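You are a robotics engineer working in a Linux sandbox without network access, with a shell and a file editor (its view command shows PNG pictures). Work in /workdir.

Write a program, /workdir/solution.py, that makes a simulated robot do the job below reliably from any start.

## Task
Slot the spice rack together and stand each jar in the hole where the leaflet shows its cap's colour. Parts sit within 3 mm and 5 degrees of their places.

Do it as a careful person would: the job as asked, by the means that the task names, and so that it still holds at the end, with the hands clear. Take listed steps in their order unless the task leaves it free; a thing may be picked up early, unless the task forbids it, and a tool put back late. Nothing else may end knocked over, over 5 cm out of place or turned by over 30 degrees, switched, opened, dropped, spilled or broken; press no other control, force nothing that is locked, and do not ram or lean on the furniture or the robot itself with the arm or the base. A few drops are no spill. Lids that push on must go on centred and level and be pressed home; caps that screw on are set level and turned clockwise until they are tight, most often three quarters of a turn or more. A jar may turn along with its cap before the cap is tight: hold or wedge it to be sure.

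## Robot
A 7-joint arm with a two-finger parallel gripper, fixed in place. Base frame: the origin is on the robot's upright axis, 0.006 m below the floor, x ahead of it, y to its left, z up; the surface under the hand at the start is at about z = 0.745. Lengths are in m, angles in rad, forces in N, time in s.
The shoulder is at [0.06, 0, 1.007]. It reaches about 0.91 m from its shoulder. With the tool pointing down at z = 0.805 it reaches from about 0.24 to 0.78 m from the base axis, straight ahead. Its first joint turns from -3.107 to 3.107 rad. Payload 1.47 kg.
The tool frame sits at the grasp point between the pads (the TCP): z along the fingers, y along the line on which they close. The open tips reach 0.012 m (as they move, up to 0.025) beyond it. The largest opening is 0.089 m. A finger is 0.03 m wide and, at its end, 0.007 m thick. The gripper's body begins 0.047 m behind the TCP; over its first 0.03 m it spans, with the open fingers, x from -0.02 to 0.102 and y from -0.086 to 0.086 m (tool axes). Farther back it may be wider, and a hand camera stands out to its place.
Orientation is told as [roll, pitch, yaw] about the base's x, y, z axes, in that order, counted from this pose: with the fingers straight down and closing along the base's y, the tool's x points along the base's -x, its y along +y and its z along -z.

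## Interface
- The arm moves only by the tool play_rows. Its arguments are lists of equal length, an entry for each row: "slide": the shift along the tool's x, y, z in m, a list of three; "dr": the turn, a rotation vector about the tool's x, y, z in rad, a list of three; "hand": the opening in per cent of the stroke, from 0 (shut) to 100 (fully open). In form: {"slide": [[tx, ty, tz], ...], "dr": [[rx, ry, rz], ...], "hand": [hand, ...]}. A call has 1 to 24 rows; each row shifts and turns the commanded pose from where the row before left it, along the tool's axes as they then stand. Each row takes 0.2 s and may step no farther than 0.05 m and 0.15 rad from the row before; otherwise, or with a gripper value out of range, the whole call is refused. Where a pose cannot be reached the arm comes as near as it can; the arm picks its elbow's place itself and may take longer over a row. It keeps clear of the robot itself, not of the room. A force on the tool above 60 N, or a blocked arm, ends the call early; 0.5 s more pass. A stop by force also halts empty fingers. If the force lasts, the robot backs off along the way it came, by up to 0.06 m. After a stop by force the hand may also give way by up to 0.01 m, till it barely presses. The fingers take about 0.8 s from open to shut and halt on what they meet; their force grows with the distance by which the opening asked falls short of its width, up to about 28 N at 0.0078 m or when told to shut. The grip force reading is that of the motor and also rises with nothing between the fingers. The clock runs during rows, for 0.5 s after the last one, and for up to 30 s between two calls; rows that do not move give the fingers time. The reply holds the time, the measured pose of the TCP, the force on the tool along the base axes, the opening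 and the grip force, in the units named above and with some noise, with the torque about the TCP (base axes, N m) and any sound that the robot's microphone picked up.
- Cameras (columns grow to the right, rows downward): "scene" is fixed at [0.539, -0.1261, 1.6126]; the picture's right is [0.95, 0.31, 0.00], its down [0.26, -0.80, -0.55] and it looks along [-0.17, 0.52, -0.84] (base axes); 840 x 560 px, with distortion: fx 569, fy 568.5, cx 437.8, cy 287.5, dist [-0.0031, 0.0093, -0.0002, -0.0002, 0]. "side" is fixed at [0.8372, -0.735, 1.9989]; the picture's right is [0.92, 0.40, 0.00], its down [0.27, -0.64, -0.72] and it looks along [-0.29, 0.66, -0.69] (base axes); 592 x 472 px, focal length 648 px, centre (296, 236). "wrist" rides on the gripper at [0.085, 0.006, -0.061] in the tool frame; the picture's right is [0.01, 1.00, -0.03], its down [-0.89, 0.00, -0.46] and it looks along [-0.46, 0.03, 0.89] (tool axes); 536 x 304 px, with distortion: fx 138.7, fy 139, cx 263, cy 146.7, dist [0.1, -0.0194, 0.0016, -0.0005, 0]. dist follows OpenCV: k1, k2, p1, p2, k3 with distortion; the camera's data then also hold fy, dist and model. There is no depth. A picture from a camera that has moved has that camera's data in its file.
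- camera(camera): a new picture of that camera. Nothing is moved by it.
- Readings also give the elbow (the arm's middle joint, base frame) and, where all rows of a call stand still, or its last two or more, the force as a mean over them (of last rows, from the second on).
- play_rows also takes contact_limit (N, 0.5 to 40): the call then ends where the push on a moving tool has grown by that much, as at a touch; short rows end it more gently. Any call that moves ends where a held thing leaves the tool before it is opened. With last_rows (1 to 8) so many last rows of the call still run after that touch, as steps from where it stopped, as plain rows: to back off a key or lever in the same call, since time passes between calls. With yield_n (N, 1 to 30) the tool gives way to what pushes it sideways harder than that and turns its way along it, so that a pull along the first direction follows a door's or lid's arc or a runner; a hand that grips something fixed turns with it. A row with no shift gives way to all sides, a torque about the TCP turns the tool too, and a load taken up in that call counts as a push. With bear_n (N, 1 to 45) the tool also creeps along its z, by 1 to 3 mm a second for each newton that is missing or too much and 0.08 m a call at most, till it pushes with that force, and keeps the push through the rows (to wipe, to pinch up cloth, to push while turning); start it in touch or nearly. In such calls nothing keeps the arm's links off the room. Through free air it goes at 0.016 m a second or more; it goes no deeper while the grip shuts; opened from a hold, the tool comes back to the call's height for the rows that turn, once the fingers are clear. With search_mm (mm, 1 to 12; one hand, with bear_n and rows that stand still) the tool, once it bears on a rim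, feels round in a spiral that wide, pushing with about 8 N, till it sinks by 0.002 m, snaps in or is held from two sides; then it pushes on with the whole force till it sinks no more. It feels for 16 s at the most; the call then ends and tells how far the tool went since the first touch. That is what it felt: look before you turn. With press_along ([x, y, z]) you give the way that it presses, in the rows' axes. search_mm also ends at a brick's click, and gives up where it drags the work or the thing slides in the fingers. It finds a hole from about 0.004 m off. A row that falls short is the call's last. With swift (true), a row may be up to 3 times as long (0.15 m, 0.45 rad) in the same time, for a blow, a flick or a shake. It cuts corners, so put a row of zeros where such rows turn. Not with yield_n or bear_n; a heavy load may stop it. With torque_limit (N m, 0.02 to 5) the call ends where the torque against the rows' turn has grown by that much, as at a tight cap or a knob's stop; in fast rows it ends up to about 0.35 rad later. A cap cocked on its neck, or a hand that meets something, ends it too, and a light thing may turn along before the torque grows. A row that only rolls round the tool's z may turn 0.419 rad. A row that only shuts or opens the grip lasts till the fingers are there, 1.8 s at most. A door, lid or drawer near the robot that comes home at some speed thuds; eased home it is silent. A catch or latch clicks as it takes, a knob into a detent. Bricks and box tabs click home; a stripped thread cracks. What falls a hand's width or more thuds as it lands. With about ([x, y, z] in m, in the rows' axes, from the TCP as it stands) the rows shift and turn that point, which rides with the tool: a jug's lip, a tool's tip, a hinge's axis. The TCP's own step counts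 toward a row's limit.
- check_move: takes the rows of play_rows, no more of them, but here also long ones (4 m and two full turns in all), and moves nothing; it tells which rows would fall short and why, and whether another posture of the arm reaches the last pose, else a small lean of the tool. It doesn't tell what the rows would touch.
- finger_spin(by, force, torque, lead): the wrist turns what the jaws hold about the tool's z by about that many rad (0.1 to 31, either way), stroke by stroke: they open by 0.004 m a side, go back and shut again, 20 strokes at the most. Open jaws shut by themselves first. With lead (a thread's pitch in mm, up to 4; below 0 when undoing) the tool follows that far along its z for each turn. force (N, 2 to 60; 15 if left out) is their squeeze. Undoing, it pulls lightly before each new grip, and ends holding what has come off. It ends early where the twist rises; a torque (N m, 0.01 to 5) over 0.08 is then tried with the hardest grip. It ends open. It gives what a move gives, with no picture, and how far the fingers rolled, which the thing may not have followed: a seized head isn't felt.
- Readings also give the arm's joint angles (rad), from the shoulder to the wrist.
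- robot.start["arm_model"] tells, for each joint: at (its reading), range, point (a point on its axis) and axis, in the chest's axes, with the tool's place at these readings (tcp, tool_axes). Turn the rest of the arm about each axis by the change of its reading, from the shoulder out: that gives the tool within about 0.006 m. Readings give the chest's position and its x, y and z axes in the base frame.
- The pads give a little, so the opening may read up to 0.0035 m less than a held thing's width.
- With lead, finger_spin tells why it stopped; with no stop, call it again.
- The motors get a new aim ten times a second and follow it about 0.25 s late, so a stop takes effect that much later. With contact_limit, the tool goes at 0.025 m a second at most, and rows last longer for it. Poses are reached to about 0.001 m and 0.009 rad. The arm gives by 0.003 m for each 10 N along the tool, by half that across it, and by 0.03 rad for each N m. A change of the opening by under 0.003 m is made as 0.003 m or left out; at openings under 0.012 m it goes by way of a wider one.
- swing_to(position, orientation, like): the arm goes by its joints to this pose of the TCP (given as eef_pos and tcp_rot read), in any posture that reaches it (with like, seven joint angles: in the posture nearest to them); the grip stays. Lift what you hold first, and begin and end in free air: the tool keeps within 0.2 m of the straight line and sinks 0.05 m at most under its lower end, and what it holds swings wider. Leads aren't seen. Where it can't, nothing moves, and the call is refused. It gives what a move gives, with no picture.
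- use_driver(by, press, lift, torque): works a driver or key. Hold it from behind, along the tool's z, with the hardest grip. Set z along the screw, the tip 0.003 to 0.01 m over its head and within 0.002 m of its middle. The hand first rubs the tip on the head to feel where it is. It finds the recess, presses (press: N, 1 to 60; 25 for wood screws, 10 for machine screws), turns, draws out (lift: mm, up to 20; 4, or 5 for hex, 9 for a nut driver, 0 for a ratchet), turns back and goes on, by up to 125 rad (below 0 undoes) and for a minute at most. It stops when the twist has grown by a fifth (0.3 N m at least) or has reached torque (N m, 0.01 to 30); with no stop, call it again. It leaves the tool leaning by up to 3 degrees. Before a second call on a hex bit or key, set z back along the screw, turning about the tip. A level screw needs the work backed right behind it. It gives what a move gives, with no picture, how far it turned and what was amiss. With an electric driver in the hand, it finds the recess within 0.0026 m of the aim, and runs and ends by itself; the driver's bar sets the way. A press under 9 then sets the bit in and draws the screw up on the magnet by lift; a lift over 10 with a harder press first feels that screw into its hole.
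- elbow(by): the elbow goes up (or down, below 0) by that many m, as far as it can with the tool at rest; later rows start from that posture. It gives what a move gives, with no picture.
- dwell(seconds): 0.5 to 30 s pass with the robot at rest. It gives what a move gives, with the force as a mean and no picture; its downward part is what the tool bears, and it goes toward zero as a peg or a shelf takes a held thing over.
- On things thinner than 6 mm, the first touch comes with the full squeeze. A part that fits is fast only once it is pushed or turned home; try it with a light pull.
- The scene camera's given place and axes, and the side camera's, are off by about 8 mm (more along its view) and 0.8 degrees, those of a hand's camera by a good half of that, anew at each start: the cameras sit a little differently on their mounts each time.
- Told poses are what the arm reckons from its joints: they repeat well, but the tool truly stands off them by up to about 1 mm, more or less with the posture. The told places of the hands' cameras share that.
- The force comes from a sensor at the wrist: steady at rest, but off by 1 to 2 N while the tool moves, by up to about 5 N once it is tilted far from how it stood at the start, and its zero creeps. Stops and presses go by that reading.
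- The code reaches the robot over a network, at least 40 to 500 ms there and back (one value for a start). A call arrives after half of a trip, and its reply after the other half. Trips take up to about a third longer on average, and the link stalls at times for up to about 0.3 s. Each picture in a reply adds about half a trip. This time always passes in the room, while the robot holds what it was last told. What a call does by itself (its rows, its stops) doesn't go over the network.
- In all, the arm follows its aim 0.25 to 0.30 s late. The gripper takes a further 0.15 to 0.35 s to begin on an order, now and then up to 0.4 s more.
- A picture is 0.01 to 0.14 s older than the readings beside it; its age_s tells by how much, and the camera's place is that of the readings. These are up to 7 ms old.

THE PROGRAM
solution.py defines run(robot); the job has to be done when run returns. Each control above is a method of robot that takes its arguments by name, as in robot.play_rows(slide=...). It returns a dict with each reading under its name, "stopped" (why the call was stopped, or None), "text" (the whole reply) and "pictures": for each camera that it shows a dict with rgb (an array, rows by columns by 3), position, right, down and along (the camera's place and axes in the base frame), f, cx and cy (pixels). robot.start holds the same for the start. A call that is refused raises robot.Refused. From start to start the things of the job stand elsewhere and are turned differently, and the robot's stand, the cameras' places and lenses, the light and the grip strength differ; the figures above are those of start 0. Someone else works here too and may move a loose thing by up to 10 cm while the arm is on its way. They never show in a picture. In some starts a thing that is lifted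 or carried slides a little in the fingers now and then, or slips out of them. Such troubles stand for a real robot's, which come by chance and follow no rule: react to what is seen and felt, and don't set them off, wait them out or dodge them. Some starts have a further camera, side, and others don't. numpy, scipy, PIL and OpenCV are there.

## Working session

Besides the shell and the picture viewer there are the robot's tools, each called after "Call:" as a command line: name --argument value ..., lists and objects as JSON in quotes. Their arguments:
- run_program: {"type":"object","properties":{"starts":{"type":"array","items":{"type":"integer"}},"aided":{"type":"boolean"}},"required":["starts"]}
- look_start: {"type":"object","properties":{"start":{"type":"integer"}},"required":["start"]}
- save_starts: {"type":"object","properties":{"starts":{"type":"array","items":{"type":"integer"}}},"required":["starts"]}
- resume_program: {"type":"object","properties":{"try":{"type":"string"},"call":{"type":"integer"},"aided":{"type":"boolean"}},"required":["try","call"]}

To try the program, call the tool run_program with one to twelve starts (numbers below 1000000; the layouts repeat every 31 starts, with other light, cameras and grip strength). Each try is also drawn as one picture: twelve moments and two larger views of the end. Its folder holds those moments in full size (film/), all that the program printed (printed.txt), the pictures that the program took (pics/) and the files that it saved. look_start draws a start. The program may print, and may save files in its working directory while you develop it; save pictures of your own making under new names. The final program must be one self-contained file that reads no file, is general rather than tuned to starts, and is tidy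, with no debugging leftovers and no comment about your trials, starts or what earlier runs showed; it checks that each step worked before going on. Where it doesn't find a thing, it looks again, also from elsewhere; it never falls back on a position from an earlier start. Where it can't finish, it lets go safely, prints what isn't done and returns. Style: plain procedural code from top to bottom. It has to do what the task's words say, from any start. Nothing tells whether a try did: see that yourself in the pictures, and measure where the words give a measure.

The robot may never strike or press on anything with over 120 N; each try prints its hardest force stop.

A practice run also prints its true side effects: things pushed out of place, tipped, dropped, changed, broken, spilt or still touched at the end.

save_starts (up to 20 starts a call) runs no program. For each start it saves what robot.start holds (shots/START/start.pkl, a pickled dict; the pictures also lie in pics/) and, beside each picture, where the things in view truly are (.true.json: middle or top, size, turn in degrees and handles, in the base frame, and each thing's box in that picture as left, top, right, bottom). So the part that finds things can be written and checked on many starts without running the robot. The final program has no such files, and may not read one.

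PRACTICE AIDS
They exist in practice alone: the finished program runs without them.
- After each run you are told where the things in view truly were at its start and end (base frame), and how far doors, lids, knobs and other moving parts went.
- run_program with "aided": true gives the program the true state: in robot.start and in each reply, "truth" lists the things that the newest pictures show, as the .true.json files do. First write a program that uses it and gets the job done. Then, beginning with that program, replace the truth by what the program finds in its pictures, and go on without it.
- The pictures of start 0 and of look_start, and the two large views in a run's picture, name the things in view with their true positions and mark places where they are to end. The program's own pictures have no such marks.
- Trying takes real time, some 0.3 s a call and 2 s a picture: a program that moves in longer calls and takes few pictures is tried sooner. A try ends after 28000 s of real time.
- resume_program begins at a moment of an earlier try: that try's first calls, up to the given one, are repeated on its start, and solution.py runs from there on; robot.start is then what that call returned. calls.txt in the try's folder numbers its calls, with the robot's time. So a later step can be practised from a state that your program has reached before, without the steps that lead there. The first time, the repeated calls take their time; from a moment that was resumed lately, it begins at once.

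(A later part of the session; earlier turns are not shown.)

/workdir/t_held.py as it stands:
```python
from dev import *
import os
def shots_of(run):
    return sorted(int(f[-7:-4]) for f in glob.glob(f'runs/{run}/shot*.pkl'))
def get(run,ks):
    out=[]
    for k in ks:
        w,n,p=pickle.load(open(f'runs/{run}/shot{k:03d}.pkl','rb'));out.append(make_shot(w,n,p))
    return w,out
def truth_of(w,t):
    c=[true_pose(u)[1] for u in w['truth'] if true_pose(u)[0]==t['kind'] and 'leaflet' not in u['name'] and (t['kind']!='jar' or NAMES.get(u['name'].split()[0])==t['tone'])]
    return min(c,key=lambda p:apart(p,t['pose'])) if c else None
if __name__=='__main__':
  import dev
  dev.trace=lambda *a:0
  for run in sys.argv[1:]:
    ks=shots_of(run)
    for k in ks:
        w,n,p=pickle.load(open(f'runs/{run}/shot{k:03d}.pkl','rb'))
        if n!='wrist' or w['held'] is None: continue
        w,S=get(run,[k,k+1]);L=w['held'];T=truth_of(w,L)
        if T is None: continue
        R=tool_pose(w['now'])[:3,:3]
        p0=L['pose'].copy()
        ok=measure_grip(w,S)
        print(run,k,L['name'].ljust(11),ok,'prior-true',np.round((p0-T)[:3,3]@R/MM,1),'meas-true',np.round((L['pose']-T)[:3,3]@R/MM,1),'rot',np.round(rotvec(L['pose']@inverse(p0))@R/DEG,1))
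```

```bash
cd /workdir && cat src/b_vision.py src/c_search.py
```

```text
# ---------------------------------------------------------------- pictures

def make_shot(w, name, picture):
    """A picture, balanced on the table's colour, with its camera's data and the robot's state."""
    left, _, right = np.linalg.svd(np.c_[picture["right"], picture["down"], picture["along"]])
    tool = tool_pose(w["now"])
    shot = dict(name=name, told=frame(picture["position"], left @ right), drift=np.eye(4),
                focal=np.array([picture["f"], picture.get("fy", picture["f"])]),
                centre=np.array([picture["cx"], picture["cy"]]),
                dist=np.array(picture.get("dist", np.zeros(5)), float),
                image=np.asarray(picture["rgb"], np.float32) + 1,
                hand=[(tool @ pose, half) for pose, half in hand_boxes(w["now"]["gripper_width"])],
                arm=arm_balls(tool, np.array(w["now"]["elbow"])), load=None)
    if name == "wrist":
        del shot["hand"][3:5]
    if w["held"] is not None:
        shot["load"] = dict(kind=w["held"]["kind"], pose=tool @ w["grip"])
    spread = np.linspace(-0.3, 0.3, 41)
    colours = colours_at(w, shot, w["middle"] + np.array([[x, y, 0] for x in spread for y in spread]))
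    if len(colours) < 100:
        colours = shot["image"][::8, ::8].reshape(-1, 3)
    pale = colours[colours.min(1) >= np.percentile(colours.min(1), 65)]
    shot["image"] /= np.median(pale, axis=0)
    return shot


def camera_pose(w, shot):
    return shot["told"] @ w["mount"][shot["name"]] @ shot["drift"]


def project(w, shot, points):
    """Pixels of points in the base frame; points that the lens cannot show land far outside."""
    local = inward(camera_pose(w, shot), points)
    depth = np.maximum(local[..., 2], 1e-4)
    x, y = local[..., 0] / depth, local[..., 1] / depth
    k1, k2, p1, p2, k3 = shot["dist"]
    r2 = x * x + y * y
    gain = 1 + r2 * (k1 + r2 * (k2 + r2 * k3))
    pixels = np.stack([x * gain + 2 * p1 * x * y + p2 * (r2 + 2 * x * x),
                       y * gain + 2 * p2 * x * y + p1 * (r2 + 2 * y * y)], -1) * shot["focal"] + shot["centre"]
    pixels[(depth < 0.01) | (r2 > 6) | (1 + r2 * (3 * k1 + r2 * (5 * k2 + r2 * 7 * k3)) < 0.4)] = -1000
    return pixels


def sight_lines(w, shot, pixels):
    """Unit directions in the base frame along which the pixels look."""
    flat = ((np.asarray(pixels, float) - shot["centre"]) / shot["focal"])[:, None]
    flat = cv2.undistortPointsIter(flat, np.eye(3), shot["dist"], None, None, (3, 30, 1e-9))[:, 0]
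    return unit(np.c_[flat, np.ones(len(flat))] @ camera_pose(w, shot)[:3, :3].T)


def in_picture(shot, pixels, margin=3):
    return np.all((pixels > margin) & (pixels < np.array(shot["image"].shape[1::-1]) - 1 - margin), -1)


def sample(image, pixels):
    """The image's values at a grid of pixels."""
    return cv2.remap(image, pixels.astype(np.float32), None, cv2.INTER_LINEAR, borderMode=cv2.BORDER_REPLICATE)


def colours_at(w, shot, points):
    """Colours of those of the points that lie in the picture."""
    pixels = project(w, shot, points)
    cells = np.round(pixels[in_picture(shot, pixels)]).astype(int)
    return shot["image"][cells[:, 1], cells[:, 0]]


def box_crossing(starts, eye, half):
    """Between which shares of their way to the eye lines from the starts are inside a box."""
    way = eye - starts
    way[np.abs(way) < 1e-9] = 1e-9
    a, b = (-half - starts) / way, (half - starts) / way
    return np.maximum(np.minimum(a, b).max(-1), 0), np.minimum(np.maximum(a, b).min(-1), 1)


def behind_thing(w, thing, points, eye, margin):
    """Which points a thing, grown by a margin in millimetres, hides from the eye."""
    shape = SHAPES[thing["kind"]]
    starts, eye = inward(thing["pose"], points) / w["mm"], inward(thing["pose"], eye) / w["mm"]
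    enter, leave = box_crossing(starts, eye, shape["half"] + margin)
    hidden = enter < leave
    if hidden.any():
        shares = np.linspace(enter[hidden], leave[hidden], 10)[1:-1, :, None]
        path = starts[hidden] + shares * (eye - starts[hidden])
        hidden[hidden.copy()] = (shape_distance(shape, path) < margin).any(0)
    return hidden


def behind_robot(w, shot, points):
    """Which points the hand or the arm hides in a picture."""
    eye = camera_pose(w, shot)[:3, 3]
    hidden = np.zeros(len(points), bool)
    for pose, half in shot["hand"]:
        enter, leave = box_crossing(inward(pose, points), inward(pose, eye), half + 0.002)
        hidden |= enter < leave
    if shot["name"] != "wrist":
        centres, radii = shot["arm"]
        passing = np.sum((centres - eye) ** 2, 1) - (unit(points - eye) @ (centres - eye).T) ** 2
        hidden |= (passing < radii ** 2).any(1)
    return hidden


def in_sight(w, shot, thing, points):
    """Which of a thing's surface points a picture shows."""
    eye = camera_pose(w, shot)[:3, 3]
    seen = in_picture(shot, project(w, shot, points))
    points = points[seen]
    if len(points):
        hidden = behind_robot(w, shot, points) | behind_thing(w, thing, points, eye, -0.5)
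        others = [t for t in w["things"] if t is not thing and t is not w["held"] and t["pose"] is not None]
        if shot["load"] is not None and thing is not w["held"]:
            others.append(shot["load"])
        for other in others:
            hidden |= behind_thing(w, other, points, eye, 1.0)
        seen[seen.copy()] = ~hidden
    return seen


# ---------------------------------------------------------------- fitting shapes to edges

TO_EDGE_CHANNELS = np.array([[0.27, 0.27, 0.27], [0.9, 0.0, -0.9], [-0.7, 1.4, -0.7]], np.float32)
WOOD_TINT = {"foot": [1, 0, -1], "shelf": [1, 0, -1], "side": [0.3, 0.7, -1], "riser": [0.3, 0.7, -1],
             "holder": [0.3, 0.7, -1], "jar": [0, 0, 0], "plan": [0, 0, 0]}


def board_edges(shape, eye, pixel):
    """A board's edges as an eye sees them: points, tangents, outward ways, and whether the wood ends there."""
    rim, half = shape["rim"], shape["half"][2]
    normals = np.c_[shape["normals"], np.zeros(len(rim))]
    tangents = np.cross(UP, normals)
    facing = np.copysign(1, eye[2])
    near, far = np.c_[rim, np.full(len(rim), facing * half)], np.c_[rim, np.full(len(rim), -facing * half)]
    sight = eye - near
    wall_shown = np.sum(normals * sight, 1) > 0
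    wall_pixels = 2 * half * np.abs(unit(np.cross(sight, tangents))[:, 2]) / np.linalg.norm(sight, axis=1) / pixel
    far_hidden = shape_distance(shape, (far + (eye - far) * 2 * half / (abs(eye[2]) + half)) * [1, 1, 0]) < 0
    face_shown = abs(eye[2]) > half
    plain = ~wall_shown & face_shown
    thin = wall_shown & (wall_pixels < 1.3) & ~far_hidden
    broad = wall_shown & ~thin
    sideways = np.tile(facing * UP, (len(rim), 1))
    groups = [(near, normals, plain, 1), ((near + far) / 2, normals, thin, 1),
              (far, -sideways, broad, 1), (near, sideways, broad, 0 if face_shown else 1)]
    return [np.concatenate(column) for column in zip(*[
        (points[use], tangents[use], ways[use], np.full(use.sum(), ends)) for points, ways, use, ends in groups])]


def jar_edges(eye):
    """A jar's edges as an eye sees them, in the same form as a board's."""
    angles = bearing(eye) + np.arange(24) * np.pi / 12
    radial = np.c_[np.cos(angles), np.sin(angles), np.zeros(24)]
    front = radial @ eye > JAR_RADIUS + 0.3 * np.linalg.norm(eye)
    back = radial @ eye < JAR_RADIUS
    top = JAR_HEIGHT / 2
    rings = [(top, CAP_RADIUS, ~back | (eye[2] > top)), (top - CAP_HEIGHT, CAP_RADIUS, front),
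             (-top, JAR_RADIUS, back if eye[2] < -top else front)]
    parts = [(radial[use] * radius + z * UP, np.cross(UP, radial[use]), radial[use]) for z, radius, use in rings]
    if front.any():
        heights = np.linspace(-top + 6, top - 4, 15)
        radii = np.where(heights > top - CAP_HEIGHT, CAP_RADIUS, JAR_RADIUS)
        for way in (-1, 1):
            angle = bearing(eye) + way * np.arccos(JAR_RADIUS / np.hypot(eye[0], eye[1]))
            flank = np.tile([np.cos(angle), np.sin(angle), 0], (15, 1))
            parts.append((flank * radii[:, None] + heights[:, None] * UP, np.tile(UP, (15, 1)), flank))
    points, tangents, ways = [np.vstack(column) for column in zip(*parts)]
    return points, tangents, ways, np.zeros(len(points))


def visible_edges(w, shot, thing):
    """The edges of a thing that a picture should show, in the thing's own millimetres."""
    eye = inward(thing["pose"], camera_pose(w, shot)[:3, 3]) / w["mm"]
    if thing["kind"] == "jar":
        edges = jar_edges(eye)
    else:
        edges = board_edges(SHAPES[thing["kind"]], eye, 1 / shot["focal"][0])
    points = outward(thing["pose"], edges[0] * w["mm"])
    seen = in_sight(w, shot, thing, points) & (np.abs(np.sum(unit(eye - edges[0]) * edges[1], 1)) < 0.97)
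    if thing["kind"] in ("side", "riser") and abs(thing["pose"][2, 2]) < 0.5:
        seen &= points[:, 2] > w["table"] + (FOOT_HEIGHT + 3) * w["mm"]  # rails and shade hide the lower edge
    return [column[seen] for column in edges]


def measure_edges(w, shot, thing, edges, reach):
    """Look across each expected edge for the real one.

    Gives the points, how many pixels each moves per metre, the misses in pixels and the edges' strengths.
    """
    points = outward(thing["pose"], edges[0] * w["mm"])
    axes = thing["pose"][:3, :3]
    pixels = project(w, shot, points + np.vstack([np.zeros(3), np.eye(3) * 1e-5])[:, None])
    slopes = (pixels[1:] - pixels[0]) / 1e-5
    along = unit(np.einsum("knj,nk->nj", slopes, edges[1] @ axes.T))
    across = along[:, ::-1] * [1, -1]
    rates = np.einsum("knj,nj->nk", slopes, across)
    outwards = np.sign(np.sum(rates * (edges[2] @ axes.T), 1)) * edges[3]
    spans = np.clip(reach * np.linalg.norm(rates, axis=1), 1.5, 14)[:, None]
    steps = np.arange(-np.ceil(spans.max()) - 3, np.ceil(spans.max()) + 3.1, 0.5)
    line = pixels[0][:, None] + steps[:, None] * across[:, None]
    profile = sum(sample(shot["image"], line + side * along[:, None]) for side in (-1.2, 0, 1.2)) / 3
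    change = 2 * ndimage.gaussian_filter1d(profile, 1.3, axis=1, order=1)
    strength = np.linalg.norm(change @ TO_EDGE_CHANNELS.T, axis=2)
    peak = (strength >= np.roll(strength, 1, 1)) & (strength > np.roll(strength, -1, 1)) & (np.abs(steps) <= spans)
    wrong_way = (change @ WOOD_TINT[thing["kind"]]) * outwards[:, None] > 0
    merit = peak * strength * np.where(wrong_way, 0.15, 1)
    best = np.clip(np.argmax(np.sqrt(merit) * np.exp(-0.5 * (steps / spans) ** 2), 1), 1, len(steps) - 2)
    rows = np.arange(len(best))
    a, b, c = strength[rows, best - 1], strength[rows, best], strength[rows, best + 1]
    misses = steps[best] + np.clip(0.25 * (c - a) / np.maximum(2 * b - a - c, 1e-9), -0.5, 0.5)
    return points, rates, misses, np.clip(merit[rows, best] / 0.04 - 0.25, 0, 1)


def leeway(shift, swing, axes=np.eye(3)):
    """Stiffness of a pose against shifts (mm) along and swings (degrees) about given axes."""
    both = np.kron(np.eye(2), axes)
    return both @ np.diag(np.r_[np.array(shift) * MM, np.array(swing) * DEG] ** -2.0) @ both.T


RESTING = leeway([10, 10, 2], [0.02, 0.02, 8])
LEVEL = leeway([10, 10, 0.1], [0.02, 0.02, 8])
TUMBLED = leeway([10, 10, 10], [8, 8, 8])
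MOUNT_LEEWAY = {"scene": leeway([8, 8, 14], [0.8] * 3), "wrist": leeway([4, 4, 8], [0.5] * 3)}
DRIFT_LEEWAY = {"scene": leeway([0.4] * 3, [0.01] * 3), "wrist": leeway([0.25] * 3, [0.04] * 3)}
EDGE_NOISE = 0.7
CAMERAS = ("wrist", "scene")


def fit(w, shots, groups, reaches=(5, 3, 1.5, 1), cameras=(), scale=False):
    """Move rigid groups of things, given as (things, leeway), until their edges meet those in the pictures.

    The named cameras' mounts and the kit's scale are fitted along if asked. Each thing is given its
    "support" (the share of its expected edges that were found) and "shown" (how many were expected).
    """
    stiffness = [stiff for _, stiff in groups] + [DRIFT_LEEWAY[shot["name"]] for shot in shots]
    stiffness += [MOUNT_LEEWAY[name] for name in cameras]
    size = 6 * len(stiffness) + 1
    prior = np.zeros((size, size))
    for i, stiff in enumerate(stiffness):
        prior[6 * i:6 * i + 6, 6 * i:6 * i + 6] = stiff
    prior[-1, -1] = 1e3 if scale else 1e14
    begun = [np.eye(4)] * len(groups) + [shot["drift"] for shot in shots] + [w["mount"][name] for name in cameras]
    total = np.r_[np.ravel([(pose[:3, 3], rotvec(pose)) for pose in begun]), 0]
    for reach in reaches:
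        blocks = edge_equations(w, shots, groups, cameras, reach * MM)
        step = np.zeros(size)
        for width in (1.0, 0.6, 0.4, 0.3):
            matrix, pull = prior.copy(), -prior @ total
            for _, columns, slopes, misses, strengths, spans in blocks:
                weights = strengths / (1 + ((misses - slopes @ step[columns]) / (width * spans)) ** 2) ** 2
                weighted = slopes.T * weights / EDGE_NOISE ** 2
                matrix[np.ix_(columns, columns)] += weighted @ slopes
                pull[columns] += weighted @ misses
            step = np.linalg.solve(matrix, pull)
        total += step
        moves = list(step[:-1].reshape(-1, 6))
        for things, _ in groups:
            move, pivot = moves.pop(0), things[0]["pose"][:3, 3]
            for thing in things:
                thing["pose"] = shifted(turned(thing["pose"], move[3:], pivot), move[:3])
        for holder, key in [(shot, "drift") for shot in shots] + [(w["mount"], name) for name in cameras]:
            move = moves.pop(0)
            holder[key] = holder[key] @ frame(move[:3], turn(move[3:]))
        w["mm"] *= 1 + step[-1] * scale
    for thing in [thing for things, _ in groups for thing in things]:
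        found = [strengths * (np.abs(misses - slopes @ step[columns]) < 0.45 * spans)
                 for owner, columns, slopes, misses, strengths, spans in blocks if owner is thing]
        thing["shown"] = sum(len(part) for part in found)
        thing["support"] = sum(part.sum() for part in found) / (thing["shown"] + 4)
    for shot in shots:
        shot["drift"] = np.eye(4)


def edge_equations(w, shots, groups, cameras, reach):
    """For each thing in each picture: how its edges' misses depend on the unknowns of a fit."""
    blocks = []
    scale_column = 6 * (len(groups) + len(shots) + len(cameras))
    for s, shot in enumerate(shots):
        camera = camera_pose(w, shot)
        camera_slots = [len(groups) + s]
        if shot["name"] in cameras:
            camera_slots.append(len(groups) + len(shots) + cameras.index(shot["name"]))
        for g, (things, _) in enumerate(groups):
            columns = np.r_[np.ravel([6 * slot + np.arange(6) for slot in [g] + camera_slots]), scale_column]
            for thing in things:
                edges = visible_edges(w, shot, thing)
                if len(edges[0]) < 3:
                    continue
                points, rates, misses, strengths = measure_edges(w, shot, thing, edges, reach)
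                by_thing = np.c_[rates, np.cross(points - things[0]["pose"][:3, 3], rates)]
                by_camera = -np.c_[rates @ camera[:3, :3], np.cross(points - camera[:3, 3], rates) @ camera[:3, :3]]
                by_scale = np.sum(rates * (points - thing["pose"][:3, 3]), 1)
                slopes = np.column_stack([by_thing] + [by_camera] * len(camera_slots) + [by_scale])
                spans = np.clip(reach * np.linalg.norm(rates, axis=1), 2.2, 14)
                blocks.append((thing, columns, slopes, misses, strengths, spans))
    return blocks


# ---------------------------------------------------------------- colours
# A tone is a hue and its spread in degrees, a saturation, and a brightness against the table's.

CAPS = {"red": (-1, 9, 0.6, 0.9), "orange": (25, 9, 0.62, 1.15), "yellow": (57, 9, 0.68, 1.1),
        "green": (132, 20, 0.45, 0.75), "teal": (193, 10, 0.6, 0.9), "blue": (224, 9, 0.63, 1.0),
        "purple": (260, 11, 0.53, 0.85), "pink": (320, 18, 0.3, 1.1), "brown": (20, 12, 0.4, 0.55),
        "black": (0, 1000, 0.13, 0.35)}
TONES = {"table": (0, 1000, 0.0, 0.95), "dark wood": (26, 10, 0.42, 0.72), "light wood": (38, 9, 0.42, 0.72), **CAPS}


def tone_misfit(colours, tone):
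    """How far a grid of colours lies from a tone, in squared spreads."""
    hue, saturation, value = cv2.split(cv2.cvtColor(np.asarray(colours, np.float32), cv2.COLOR_RGB2HSV))
    return (((hue - tone[0] + 180) % 360 - 180) ** 2 / tone[1] ** 2
            + ((saturation - tone[2]) / 0.17) ** 2 + (np.log(value / tone[3]) / 0.4) ** 2)


def coloured_points(kind):
    """Points on a thing's skin that bear its colour, in its own millimetres."""
    half = SHAPES[kind]["half"][2]
    if kind == "jar":
        layers = [(circle(0, 0, 14), half), (circle(0, 0, JAR_RADIUS), half - CAP_HEIGHT / 2)]
    else:
        layers = [(SHAPES[kind]["inner"][::7], z) for z in (-half, half)]
    return np.vstack([np.c_[points, np.full(len(points), z)] for points, z in layers])


def colour_of(w, shots, thing):
    """A board's or a cap's colour over all the pictures that show it; white if none does."""
    points = outward(thing["pose"], coloured_points(thing["kind"]) * w["mm"])
    colours = [colours_at(w, shot, points[in_sight(w, shot, thing, points)]) for shot in shots]
    return np.median(np.vstack(colours + [np.ones((1, 3))]), axis=0)


# ---------------------------------------------------------------- searching the table

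CELL = 0.003
UPRIGHT_MAP, TONE_MAP = 16, 17
ENOUGH = {"foot": 0.55, "holder": 0.45, "shelf": 0.4, "side": 0.35, "riser": 0.4, "jar": 0.4, "plan": 0.6}
RESTS = {"foot": [(FLAT, FOOT_HEIGHT / 2)],
         "holder": [(FLAT, TRAY + BATTEN + BOARD / 2), (FLAT, BOARD)],
         "shelf": [(FLAT, TRAY + BATTEN + BOARD / 2), (FLAT, BOARD)],
         "side": [(ON_EDGE, TRAY + SIDE_HEIGHT / 2), (FLAT, TRAY), (FACE_DOWN, TRAY)],
         "riser": [(ON_EDGE, TRAY + RISER_HEIGHT / 2), (FLAT, TRAY)],
         "jar": [(FLAT, (TRAY + JAR_HEIGHT) / 2), (ON_EDGE, TRAY / 2 + JAR_RADIUS)]}


def clear_of_robot(w, shot):
    """A quarter-size mask of where the robot does not block a picture."""
    if "clear" not in shot:
        rows, columns = np.mgrid[:shot["image"].shape[0]:4, :shot["image"].shape[1]:4]
        far = camera_pose(w, shot)[:3, 3] + 1.5 * sight_lines(w, shot, np.c_[columns.ravel(), rows.ravel()])
        shot["clear"] = cv2.erode(1 - behind_robot(w, shot, far).reshape(rows.shape).astype(np.float32), None)
    return shot["clear"]


def layer_maps(w, shots, grid, tone):
    """What the pictures together show on a level grid: level edges of 16 directions, upright edges, a tone."""
    level, upright, toned, count = 0, 0, 0, 0.15 * len(shots)
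    for shot in shots:
        pixels = project(w, shot, grid)
        seen = cv2.erode(in_picture(shot, pixels) * sample(clear_of_robot(w, shot), pixels / 4), None)
        colours = sample(cv2.GaussianBlur(shot["image"], (0, 0), 0.8), pixels)
        channels = cv2.transform(colours, TO_EDGE_CHANNELS)
        runs = (cv2.Sobel(channels, -1, 0, 1) - 1j * cv2.Sobel(channels, -1, 1, 0)) ** 2
        runs = seen * runs.sum(2) / (np.abs(runs).sum(2) + 0.06)
        away = (grid - camera_pose(w, shot)[:3, 3]) @ [1, 1j, 0]
        level = level + runs
        upright = upright + (runs * np.conj(away) / (away + 1e-9)).real
        toned = toned + 2 * seen * np.exp(-tone_misfit(colours, tone) / 4)
        count = count + seen
    maps = [(level * np.exp(-1j * k * np.pi / 8)).real for k in range(16)] + [upright, toned]
    maps = [(summed / count).astype(np.float32) for summed in maps]
    return [edges - 0.7 * cv2.GaussianBlur(edges, (0, 0), 4) for edges in maps[:-1]] + maps[-1:]


def template(w, kind, attitude):
    """A thing's telltale points about its middle, the directions of its edges there, and the maps they belong in."""
    shape = SHAPES[kind]
    if kind == "jar":
        edges, tangents = jar_edges(attitude[2] * 1e4 + 0.1)[:2]
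        core = np.c_[circle(0, 0, 6), np.full(32, (JAR_HEIGHT - CAP_HEIGHT) / 2)]
    else:
        edges = np.c_[shape["rim"], np.full(len(shape["rim"]), attitude[2, 2] * shape["half"][2])]
        tangents = np.cross(UP, np.c_[shape["normals"], np.zeros(len(edges))])
        core = coloured_points(kind) * [1, 1, 0]
    edges, tangents, core = edges @ attitude.T, tangents @ attitude.T, core @ attitude.T
    steep = np.abs(tangents[:, 2])
    use = np.flatnonzero(((steep < 0.3) | (steep > 0.85)) & (edges[:, 2] > -25))
    use = use[::1 + len(use) // 100]
    core = core[np.linspace(0, len(core) - 1, len(use) // 2).astype(int)]
    return (np.vstack([edges[use], core]) * w["mm"], np.r_[bearing(tangents[use].T), np.zeros(len(core))],
            np.r_[UPRIGHT_MAP * (steep[use] > 0.85), np.full(len(core), TONE_MAP)])


def likely_poses(w, shots, thing, attitude, middle, span):
    """Poses of one attitude, level with a middle and within a span of it, ranked by how well a thing matches."""
    points, runs, fixed_maps = template(w, thing["kind"], attitude)
    spacing = np.where(fixed_maps, 0.016, 0.002)
    layers = np.round(np.round(points[:, 2] / spacing) * spacing, 3)
    border = int(np.linalg.norm(points[:, :2], axis=1).max() / CELL) + 1
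    line = np.arange(-border - span // CELL, border + span // CELL + 1) * CELL
    grid = middle + np.stack(np.meshgrid(line, line, 0.0), -1)[:, :, 0]
    maps = {z: layer_maps(w, shots, grid + z * UP, TONES[thing["tone"]]) for z in set(layers)}
    size = len(line) - 2 * border
    best, best_yaw = np.full((size, size), -np.inf, np.float32), np.zeros((size, size))
    for yaw in np.arange(0, 2 * np.pi, 1.6 / border):
        cells = border + np.round(points @ turn(yaw * UP).T / CELL).astype(int)
        numbers = np.where(fixed_maps, fixed_maps, np.round((runs + yaw) * 16 / np.pi).astype(int) % 16)
        score = np.zeros_like(best)
        for (x, y, _), z, number in zip(cells, layers, numbers):
            score += maps[z][number][y:y + size, x:x + size]
        best_yaw[score > best] = yaw
        best = np.maximum(best, score)
    peaks = sorted(map(tuple, np.argwhere(best == ndimage.maximum_filter(best, 7))), key=lambda peak: -best[peak])
    return [frame(grid[y + border, x + border], turn(best_yaw[y, x] * UP) @ attitude) for y, x in peaks[:40]]


def overlaps(w, thing, pose):
    """Whether a thing at this pose would share its room with one that is known."""
    shape = SHAPES[thing["kind"]]
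    flat = shape["inner"]
    points = outward(pose, np.vstack([np.c_[flat, np.full(len(flat), z * shape["half"][2])]
                                      for z in (-0.7, 0, 0.7)]) * w["mm"])
    return any(np.mean(distance_to(w, other, points) < 0.001) > 0.08
               for other in w["things"] if other is not thing and other["pose"] is not None)


def merit(w, shots, thing):
    """How well a thing that has just been fitted is borne out by its edges and its colour."""
    misfit = tone_misfit([[colour_of(w, shots, thing)]], TONES[thing["tone"]]).item()
    return thing["support"] * np.exp(-misfit / 30)


def best_match(w, shots, thing, poses, stiffness):
    """Fit a thing from each of several poses; gives the best merit and its pose."""
    trials = [(0, None)]
    for pose in poses:
        thing["pose"] = pose
        fit(w, shots, [([thing], stiffness)], (6, 4, 2, 1))
        if not overlaps(w, thing, thing["pose"]):
            trials.append((merit(w, shots, thing), thing["pose"]))
    thing["pose"] = None
    trace("match", thing["name"], np.round([t[0] for t in trials[1:]], 2))
    return max(trials, key=lambda trial: trial[0])


def search(w, shots, things, middle, span):
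    """Find those of the things whose places are unknown: plain cases first, and standing before lying."""
    for demand in (1.35, 1.0):
        for rank in range(3):
            for thing in things:
                if thing["pose"] is not None or rank >= len(RESTS[thing["kind"]]):
                    continue
                attitude, height = RESTS[thing["kind"]][rank]
                poses = likely_poses(w, shots, thing, attitude, np.r_[middle[:2], w["table"] + height * w["mm"]], span)
                poses = [pose for pose in poses if not overlaps(w, thing, pose)][:3]
                if rank and thing["kind"] == "jar":
                    poses = [pose @ frame(z * UP, way) for pose in poses[:2]
                             for way in (FLAT, FACE_DOWN) for z in (-0.01, 0, 0.01)]
                fallen = rank and thing["kind"] != "jar"
                found, pose = best_match(w, shots, thing, poses, TUMBLED if fallen else RESTING)
                if found > demand * ENOUGH[thing["kind"]]:
                    thing["pose"] = pose
            sort_out_caps(w, shots, [thing for thing in things if thing["kind"] == "jar"])


def sort_out_caps(w, shots, jars):
    """Share out the places found among the jars so that the caps' colours agree best."""
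    found = [jar for jar in jars if jar["pose"] is not None]
    if found:
        colours, poses = [[colour_of(w, shots, jar) for jar in found]], [jar["pose"] for jar in found]
        pairs = dict(zip(*linear_sum_assignment([tone_misfit(colours, TONES[jar["tone"]])[0] for jar in jars])))
        for i, jar in enumerate(jars):
            jar["pose"] = poses[pairs[i]] if i in pairs else None


def view_middle(w, shot):
    """The point at the table's height on which a camera is aimed."""
    camera = camera_pose(w, shot)
    return camera[:3, 3] + camera[:3, 2] * (w["table"] - camera[2, 3]) / camera[2, 2]


def spot_foot(w, shot):
    """The pose at which one picture alone shows the rack's foot, and the kit's scale with it; None if it does not."""
    foot = dict(w["foot"])
    alone = dict(w, things=[foot])
    middle = view_middle(w, shot) + FOOT_HEIGHT / 2 * MM * UP
    span = 0.35 * np.linalg.norm(middle - shot["told"][:3, 3])
    trials = []
    for scale in np.linspace(0.85, 1.15, 10):
        alone["mm"] = scale * MM
        poses = likely_poses(alone, [shot], foot, FLAT, middle, span)
        trials.append(best_match(alone, [shot], foot, poses[:2], RESTING) + (alone["mm"],))
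    found, pose, scale = max(trials, key=lambda trial: trial[0])
    trace("spot", "foot", [found])
    return (pose, scale) if found > ENOUGH["foot"] else None


def calibrate(w, shots):
    """Fit the foot, the kit's scale and the cameras' mounts to pictures of the foot from all round."""
    spots = [(shot, spot_foot(w, shot)) for shot in shots]
    spots = [(shot, *spot) for shot, spot in spots if spot]
    agreeing = max(([spot for spot in spots if apart(spot[1], pose) < 0.05 and spot[1][:3, 0] @ pose[:3, 0] > 0.99]
                    for _, pose, _ in spots), key=len, default=[])
    if len(agreeing) < 5:
        return False
    foot = w["foot"]
    foot["pose"], w["mm"] = agreeing[0][1], np.median([scale for _, _, scale in agreeing])
    for shot, pose, scale in agreeing:
        seen = inverse(camera_pose(w, shot)) @ pose
        seen[:3, 3] *= w["mm"] / scale
        shot["drift"] = inverse(camera_pose(w, shot)) @ foot["pose"] @ inverse(seen)
    fit(w, [shot for shot, _, _ in agreeing], [([foot], leeway([20] * 3, [0.02, 0.02, 5]))], (4, 4, 3, 2, 1.5), CAMERAS, True)
    w["table"] = foot["pose"][2, 3] - FOOT_HEIGHT / 2 * w["mm"]
    trace("cal", "agree", [len(agreeing) / 100, foot["support"]])
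    return foot["support"] > ENOUGH["foot"]


def read_leaflet(w, shots):
    """Find the leaflet's plan; gives the cap's colour for each hole, or None if it cannot be read for sure."""
    plan = dict(kind="plan", name="plan", tone="light wood", pose=None)
    paper = dict(w, mm=MM, things=w["things"] + [plan])
    middle = np.r_[w["foot"]["pose"][:2, 3], w["table"] + PLAN_HEIGHT * MM]
    poses = [pose for pose in likely_poses(paper, shots, plan, LEANING, middle, 0.45)
             if all(distance_to(w, thing, pose[:3, 3]) > 0.03 for thing in w["things"]
                    if thing["pose"] is not None and thing["kind"] != "jar")]
    found, plan["pose"] = best_match(paper, shots, plan, poses[:5], RESTING)
    if found < ENOUGH["plan"]:
        return None
    fit(paper, shots, [([plan], TUMBLED)], (3, 2, 1.5, 1), scale=True)
    w["leaflet"]["pose"] = plan["pose"] @ frame(PLAN_TO_MIDDLE * paper["mm"])
    colours = []
    for spots in [circle(*dot, 4) for dot in DOTS] + [oblong(0, 0, 142, 60)]:
        points = outward(plan["pose"], np.c_[spots, np.ones(len(spots))] * paper["mm"])
        seen = np.vstack([colours_at(w, shot, points[in_sight(paper, shot, plan, points)]) for shot in shots])
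        if len(seen) < 2 * len(spots):
            return None
        colours.append(np.median(seen, axis=0))
    dots = 1.5 * np.array(colours[:-1]) / colours[-1]  # against the paper; print is duller than the caps
    misfits = np.array([tone_misfit([dots], tone)[0] for tone in CAPS.values()]).T
    holes, caps = linear_sum_assignment(misfits)
    return [list(CAPS)[cap] for cap in caps] if misfits[holes, caps].max() < 9 else None
```

```bash
cd /workdir && cat harness.py build.sh summ.py ed.py; ls runs | tail -30
```

```text
# ---- development harness
import pickle as _pk, os as _os, time as _tm
np.set_printoptions(suppress=True, linewidth=200, precision=3)
_D = dict(calls=0, shots=0, step=0, t0=_tm.time(), log=None, last=[], w=None)
def trace(*a, **k):
    if a[0] == 'note': a[1].update(k); return
    if a[0] == 'match' and a[1] == 'foot': return
    if a[0] == 'plan' and a[2]:
        p = a[2]; a = a[:2] + ('%s rank %d gap %.1f there %.1f slack %s take %s leave %s' % ('direct' if p['direct'] else 'STOP', p['rank'], p['gap'] / MM, p['there'] / MM, p['slack'], np.round(to_polar(p['take'])[:6], 2), np.round(to_polar(p['leave'])[:6], 2)),)
    if _D['log'] is None: _D['log'] = open('trace.txt', 'w')
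    print('[%d]' % _D['calls'], *a, file=_D['log'], flush=True)
class _Rb:
    def __init__(s, r): s.r = r; s.start = r.start; s.Refused = r.Refused
    def __getattr__(s, n):
        def f(**k):
            try: r = getattr(s.r, n)(**k)
            except s.Refused as e: trace('REFUSED', n, e); raise
            _D['calls'] += 1
            if r.get('truth'): _D['truth'] = r['truth']
            for line in r['text'].split('\n'):
                if 'sound' in line or 'heard' in line or 'thud' in line: trace('SOUND', line[:150])
            if r.get('stopped') and 'as much as was asked' not in r['stopped']: trace('STOPPED', r['stopped'][:200])
            if np.linalg.norm(r.get('ft_force', 0)) > 8: trace('FORCE', r['ft_force'])
            return r
        return f
def _slim(w):
    d = {k: v for k, v in w.items() if k != 'robot'}
    d['now'] = {k: v for k, v in w['now'].items() if k != 'pictures'}
    return d
_make_shot = make_shot
def make_shot(w, name, picture):
    _pk.dump((dict(_slim(w), truth=_D.get('truth')), name, picture), open('shot%03d.pkl' % _D['calls'], 'wb'))
    return _make_shot(w, name, picture)
_do_step = do_step
def do_step(w, *a):
    _D['step'] += 1
    _pk.dump((_slim(w), _D['calls']), open('step%02d.pkl' % _D['step'], 'wb'))
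    if _D['step'] > LAST: raise SystemError('last step')
    trace('STEP', _D['step'], a[0], 'real %.0f cpu %.0f sim %.0f' % (_tm.time() - _D['t0'], _tm.process_time(), w['now']['time']), w['now']['joint angles'])
    return _do_step(w, *a)
_run = run
def run(robot):
    global new_world, survey
    rb = _Rb(robot)
    if RESUME:
        w, _D['calls'] = _pk.load(open('/workdir/runs/%s/step%02d.pkl' % RESUME, 'rb'))[:2]
        w['robot'] = rb; _D['step'] = RESUME[1] - 1
        new_world = lambda r: w
        survey = lambda w: None
    try: _run(rb)
    except Exception as e:
        import traceback
        trace('CRASH', traceback.format_exc()); print('CRASH', repr(e))
    trace('END', 'real %.0f cpu %.0f' % (_tm.time() - _D['t0'], _tm.process_time()))
#!/bin/bash
# build.sh final | build.sh dev [LAST] [TRY STEP]
cd /workdir
if [ "$1" = final ]; then cat src/*.py | grep -v '^ *trace(' > solution.py
else
cat src/*.py harness.py > solution.py
echo "LAST = ${2:-99}" >> solution.py
if [ -n "$3" ]; then echo "RESUME = ('$3', $4)" >> solution.py
python3 -c "import pickle;print('resume at call',pickle.load(open('runs/$3/step%02d.pkl'%$4,'rb'))[1])"
else echo "RESUME = None" >> solution.py; fi
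fi
python3 -c "import solution"; rm -rf __pycache__
"""summ.py RUNPREFIX : compact summary of traces, and the end state against the truth of the last shots"""
import re
from t_held import *
for d in sorted(glob.glob('runs/%s*'%sys.argv[1]),key=lambda d:int(d.split('start')[1])):
    if not os.path.exists(d+'/trace.txt'): print(d,'no trace');continue
    L=open(d+'/trace.txt').read().split('\n');pk=[];ev=[]
    for l in L:
        if 'STEP' in l: pk.append(0)
        if 'peck False' in l: pk[-1]+=1
        if re.search('SETBACK|STOP|FORCE|REFUSED|CRASH|SOUND|Error',l) or ('survey' in l and '] []' not in l): ev.append('   s%d '%len(pk)+l[:130])
    run=d.split('/')[1];ks=shots_of(run);T={};w=None
    for k in ks[-5:]:
        w=pickle.load(open(f'{d}/shot{k:03d}.pkl','rb'))[0]
        if w['truth'] and (not T or len(w['truth'])>=len(T)): T=w['truth']
    res=''
    if T and w['order']:
        w=dict(w,mm=T[0]['size'][0]/270,foot=dict(pose=true_pose(T[0])[1]),things=[]);E=[]
        for name,home,_ in steps(w):
            c=[true_pose(u)[1] for u in T if (KIND.get(u['name']) or NAMES.get(u['name'].split()[0],'')+' jar')==name]
            if c: E.append((min(apart(p,home_pose(w,home)) for p in c)/MM,name))
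        res='scale %.2f worst %.1f %s of %d'%(w['mm']/MM,*max(E),len(E))
    print(run,res,'pecks',pk,[l for l in L if 'END' in l])
    for e in ev[:int(sys.argv[2]) if sys.argv[2:] else 12]: print(e)
import re
F={k:'/workdir/src/'+v for k,v in dict(a='a_shapes.py',b='b_vision.py',c='c_search.py',d='d_motion.py',e='e_task.py').items()};F['h']='/workdir/harness.py'
def sub(f,a,b):
    f=F[f];s=open(f).read(); assert s.count(a)==1,(f,a,s.count(a)); open(f,'w').write(s.replace(a,b))
def func(f,name,new):
    f=F[f];s=open(f).read()
    i=s.index('\ndef %s('%name)+1; m=re.search(r'\n\n\n(?=\S)|\Z',s[i:]); j=i+m.start()
    if not new.strip(): open(f,'w').write(s[:i]+s[j+3:] if m.group() else s[:i-2]); return
    open(f,'w').write(s[:i]+new.strip('\n')+(s[j:] if m.group() else '\n'))
005_start10
005_start11
005_start13
005_start15
005_start2
005_start3
005_start6
005_start7
005_start9
006_start3
007_start1
008_start1
009_start13
009_start2
009_start3
009_start6
010_start0
012_start3
012_start6
013_start0
013_start1
013_start10
013_start11
013_start14
013_start15
013_start4
013_start5
013_start7
013_start8
013_start9
```

```bash
cd /workdir && python3 summ.py 013 14; ls runs/013_start7 | grep -v shot | head -40; df -h . | tail -1
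```

```text
013_start0 scale 0.92 worst 454.7 orange jar of 15 pecks [0, 0, 0, 324, 232] ['[1964] END real 3917 cpu 366']
   s4 [107] SETBACK there is no way to take hold of the shelf
   s4 [285] SETBACK the shelf does not go in
   s4 [306] SETBACK the holder is not where it was
   s4 [487] SETBACK the shelf does not go in
   s4 [675] SETBACK the shelf does not go in
   s4 [715] SETBACK there is no way to take hold of the shelf
   s4 [953] SETBACK the shelf does not go in
   s4 [1131] SETBACK the shelf does not go in
   s5 [1163] SETBACK the holder is not where it was
   s5 [1367] SETBACK the shelf does not go in
   s5 [1394] SETBACK there is no way to take hold of the shelf
   s5 [1565] SETBACK the shelf does not go in
   s5 [1586] SETBACK the holder is not where it was
   s5 [1757] SETBACK the shelf does not go in
013_start1 scale 0.95 worst 2.6 brown jar of 15 pecks [2, 1, 2, 0, 2, 0, 0, 0, 0, 0, 0, 0, 0, 0, 0, 0] ['[387] END real 1056 cpu 108']
013_start4 scale 0.97 worst 2.0 pink jar of 15 pecks [0, 0, 0, 0, 1, 0, 0, 0, 0, 0, 0, 0, 0, 0, 0, 0] ['[424] END real 1258 cpu 126']
   s9 [222] SETBACK the teal jar is not where it was
   s9 [236] SETBACK the brown jar is not where it was
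   s9 [250] SETBACK the brown jar is not where it was
013_start5 scale 0.95 worst 3.4 teal jar of 15 pecks [0, 0, 1, 0, 0, 0, 0, 0, 0, 0, 0, 0, 0, 0, 4, 0] ['[412] END real 1131 cpu 144']
   s0 [32] survey ['blue', 'orange', 'brown', 'black', 'teal', 'red', 'purple', 'green', 'pink', 'yellow'] ['riser'] 0.00095234451953136
013_start7 scale 0.96 worst 2.2 black jar of 15 pecks [0, 1, 0, 3, 1, 0, 0, 0, 0, 0, 0, 0, 0, 0, 0, 0, 0] ['[626] END real 1714 cpu 277']
   s7 [196] STOPPED stopped in row 5: the held thing left the tool; the commanded pose is now the measured one
   s7 [196] SETBACK the arm did not get where it was sent (stopped in row 5: the held thing left the tool; the commanded pose is now the
   s7 [197] SETBACK free_hands the purple jar has slipped out of the fingers
   s9 [255] STOPPED stopped in row 5: the held thing left the tool; the commanded pose is now the measured one
   s9 [255] SETBACK the brown jar has slipped out of the fingers
   s9 [259] STOPPED stopped in row 17: the arm was blocked (hand on something outside); the commanded pose is now the measured one
   s9 [259] SETBACK look_round the arm did not get where it was sent (stopped in row 17: the arm was blocked (hand on something outside)
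   s9 [263] STOPPED stopped in row 16: the arm was blocked; the commanded pose is now the measured one
   s9 [263] SETBACK look_round the arm did not get where it was sent (stopped in row 16: the arm was blocked; the commanded pose is now 
   s9 [266] STOPPED stopped in row 16: the arm was blocked (hand on something outside); the commanded pose is now the measured one
   s9 [266] SETBACK look_round the arm did not get where it was sent (stopped in row 16: the arm was blocked (hand on something outside)
   s9 [269] SETBACK the brown jar is not where it was
   s9 [273] STOPPED stopped in row 17: the arm was blocked (hand on something outside); the commanded pose is now the measured one
   s9 [273] SETBACK look_round the arm did not get where it was sent (stopped in row 17: the arm was blocked (hand on something outside)
013_start8 scale 1.04 worst 1.9 teal jar of 15 pecks [0, 1, 0, 0, 4, 0, 0, 0, 0, 0, 0, 0, 0, 0, 55, 1] ['[540] END real 1471 cpu 124']
   s15 [458] SETBACK the yellow jar does not go in
   s15 [467] SETBACK look_round the arm did not get where it was sent (out of reach)
   s15 [468] SETBACK look_round the arm did not get where it was sent (out of reach)
   s15 [469] SETBACK look_round the arm did not get where it was sent (out of reach)
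   s15 [470] SETBACK the arm did not get where it was sent (out of reach)
   s15 [472] SETBACK look_round the arm did not get where it was sent (out of reach)
013_start9 scale 0.98 worst 1.8 orange jar of 15 pecks [0, 2, 0, 1, 0, 1, 0, 0, 0, 0, 0, 0, 1, 0, 0, 0] ['[379] END real 1219 cpu 188']
013_start10 scale 1.01 worst 1.8 purple jar of 15 pecks [0, 0, 0, 0, 0, 4, 0, 0, 0, 0, 0, 0, 1, 1, 1, 1] ['[432] END real 1309 cpu 206']
   s0 [30] survey ['purple', 'orange', 'brown', 'pink', 'teal', 'red', 'blue', 'black', 'green', 'yellow'] ['purple jar'] 0.001007596276
   s7 [199] plan purple jar STOP rank 14 gap 12.0 there 11.8 slack 0.02 take [ 0.43  0.71  0.78  0.12 -0.   -0.44] leave [ 1.35  0.55  0
013_start11 scale 1.00 worst 1.8 purple jar of 15 pecks [2, 0, 1, 0, 1, 0, 0, 0, 0, 0, 0, 0, 0, 0, 0, 0] ['[406] END real 1132 cpu 123']
013_start14 scale 0.97 worst 2.0 purple jar of 15 pecks [0, 0, 0, 0, 0, 3, 0, 0, 0, 0, 0, 0, 0, 0, 0, 0] ['[394] END real 1128 cpu 119']
013_start15 scale 1.08 worst 343.7 green jar of 15 pecks [0, 0, 1, 0, 1, 0, 0, 0, 0] ['[247] END real 822 cpu 88']
   s9 [231] STOPPED stopped in row 8: the arm was blocked (hand on something outside); the commanded pose is now the measured one
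   s9 [231] SETBACK the arm did not get where it was sent (stopped in row 8: the arm was blocked (hand on something outside); the comman
   s9 [232] STOPPED stopped in row 4: the arm was blocked; the commanded pose is now the measured one
   s9 [232] SETBACK free_hands the arm did not get where it was sent (stopped in row 4: the arm was blocked; the commanded pose is now t
   s9 [233] STOPPED stopped in row 2: the arm was blocked (hand on something outside); the commanded pose is now the measured one
   s9 [233] SETBACK free_hands the arm did not get where it was sent (stopped in row 2: the arm was blocked (hand on something outside);
   s9 [234] STOPPED stopped in row 3: the arm was blocked; the commanded pose is now the measured one
   s9 [234] SETBACK free_hands the arm did not get where it was sent (stopped in row 3: the arm was blocked; the commanded pose is now t
   s9 [235] STOPPED stopped in row 3: the arm was blocked (hand on something outside); the commanded pose is now the measured one
   s9 [235] SETBACK inspect the arm did not get where it was sent (stopped in row 3: the arm was blocked (hand on something outside); th
   s9 [236] STOPPED stopped in row 6: the arm was blocked; the commanded pose is now the measured one
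   s9 [236] SETBACK inspect the arm did not get where it was sent (stopped in row 6: the arm was blocked; the commanded pose is now the 
   s9 [237] STOPPED stopped in row 2: the arm was blocked; the commanded pose is now the measured one
   s9 [237] SETBACK inspect the arm did not get where it was sent (stopped in row 2: the arm was blocked; the commanded pose is now the 
calls.txt
film
film.png
pics
printed.txt
solution.py
step01.pkl
step02.pkl
step03.pkl
step04.pkl
step05.pkl
step06.pkl
step07.pkl
step08.pkl
step09.pkl
step10.pkl
step11.pkl
step12.pkl
step13.pkl
step14.pkl
step15.pkl
step16.pkl
step17.pkl
trace.txt
/dev/vda        252G  5.4G   76G   7% /
```

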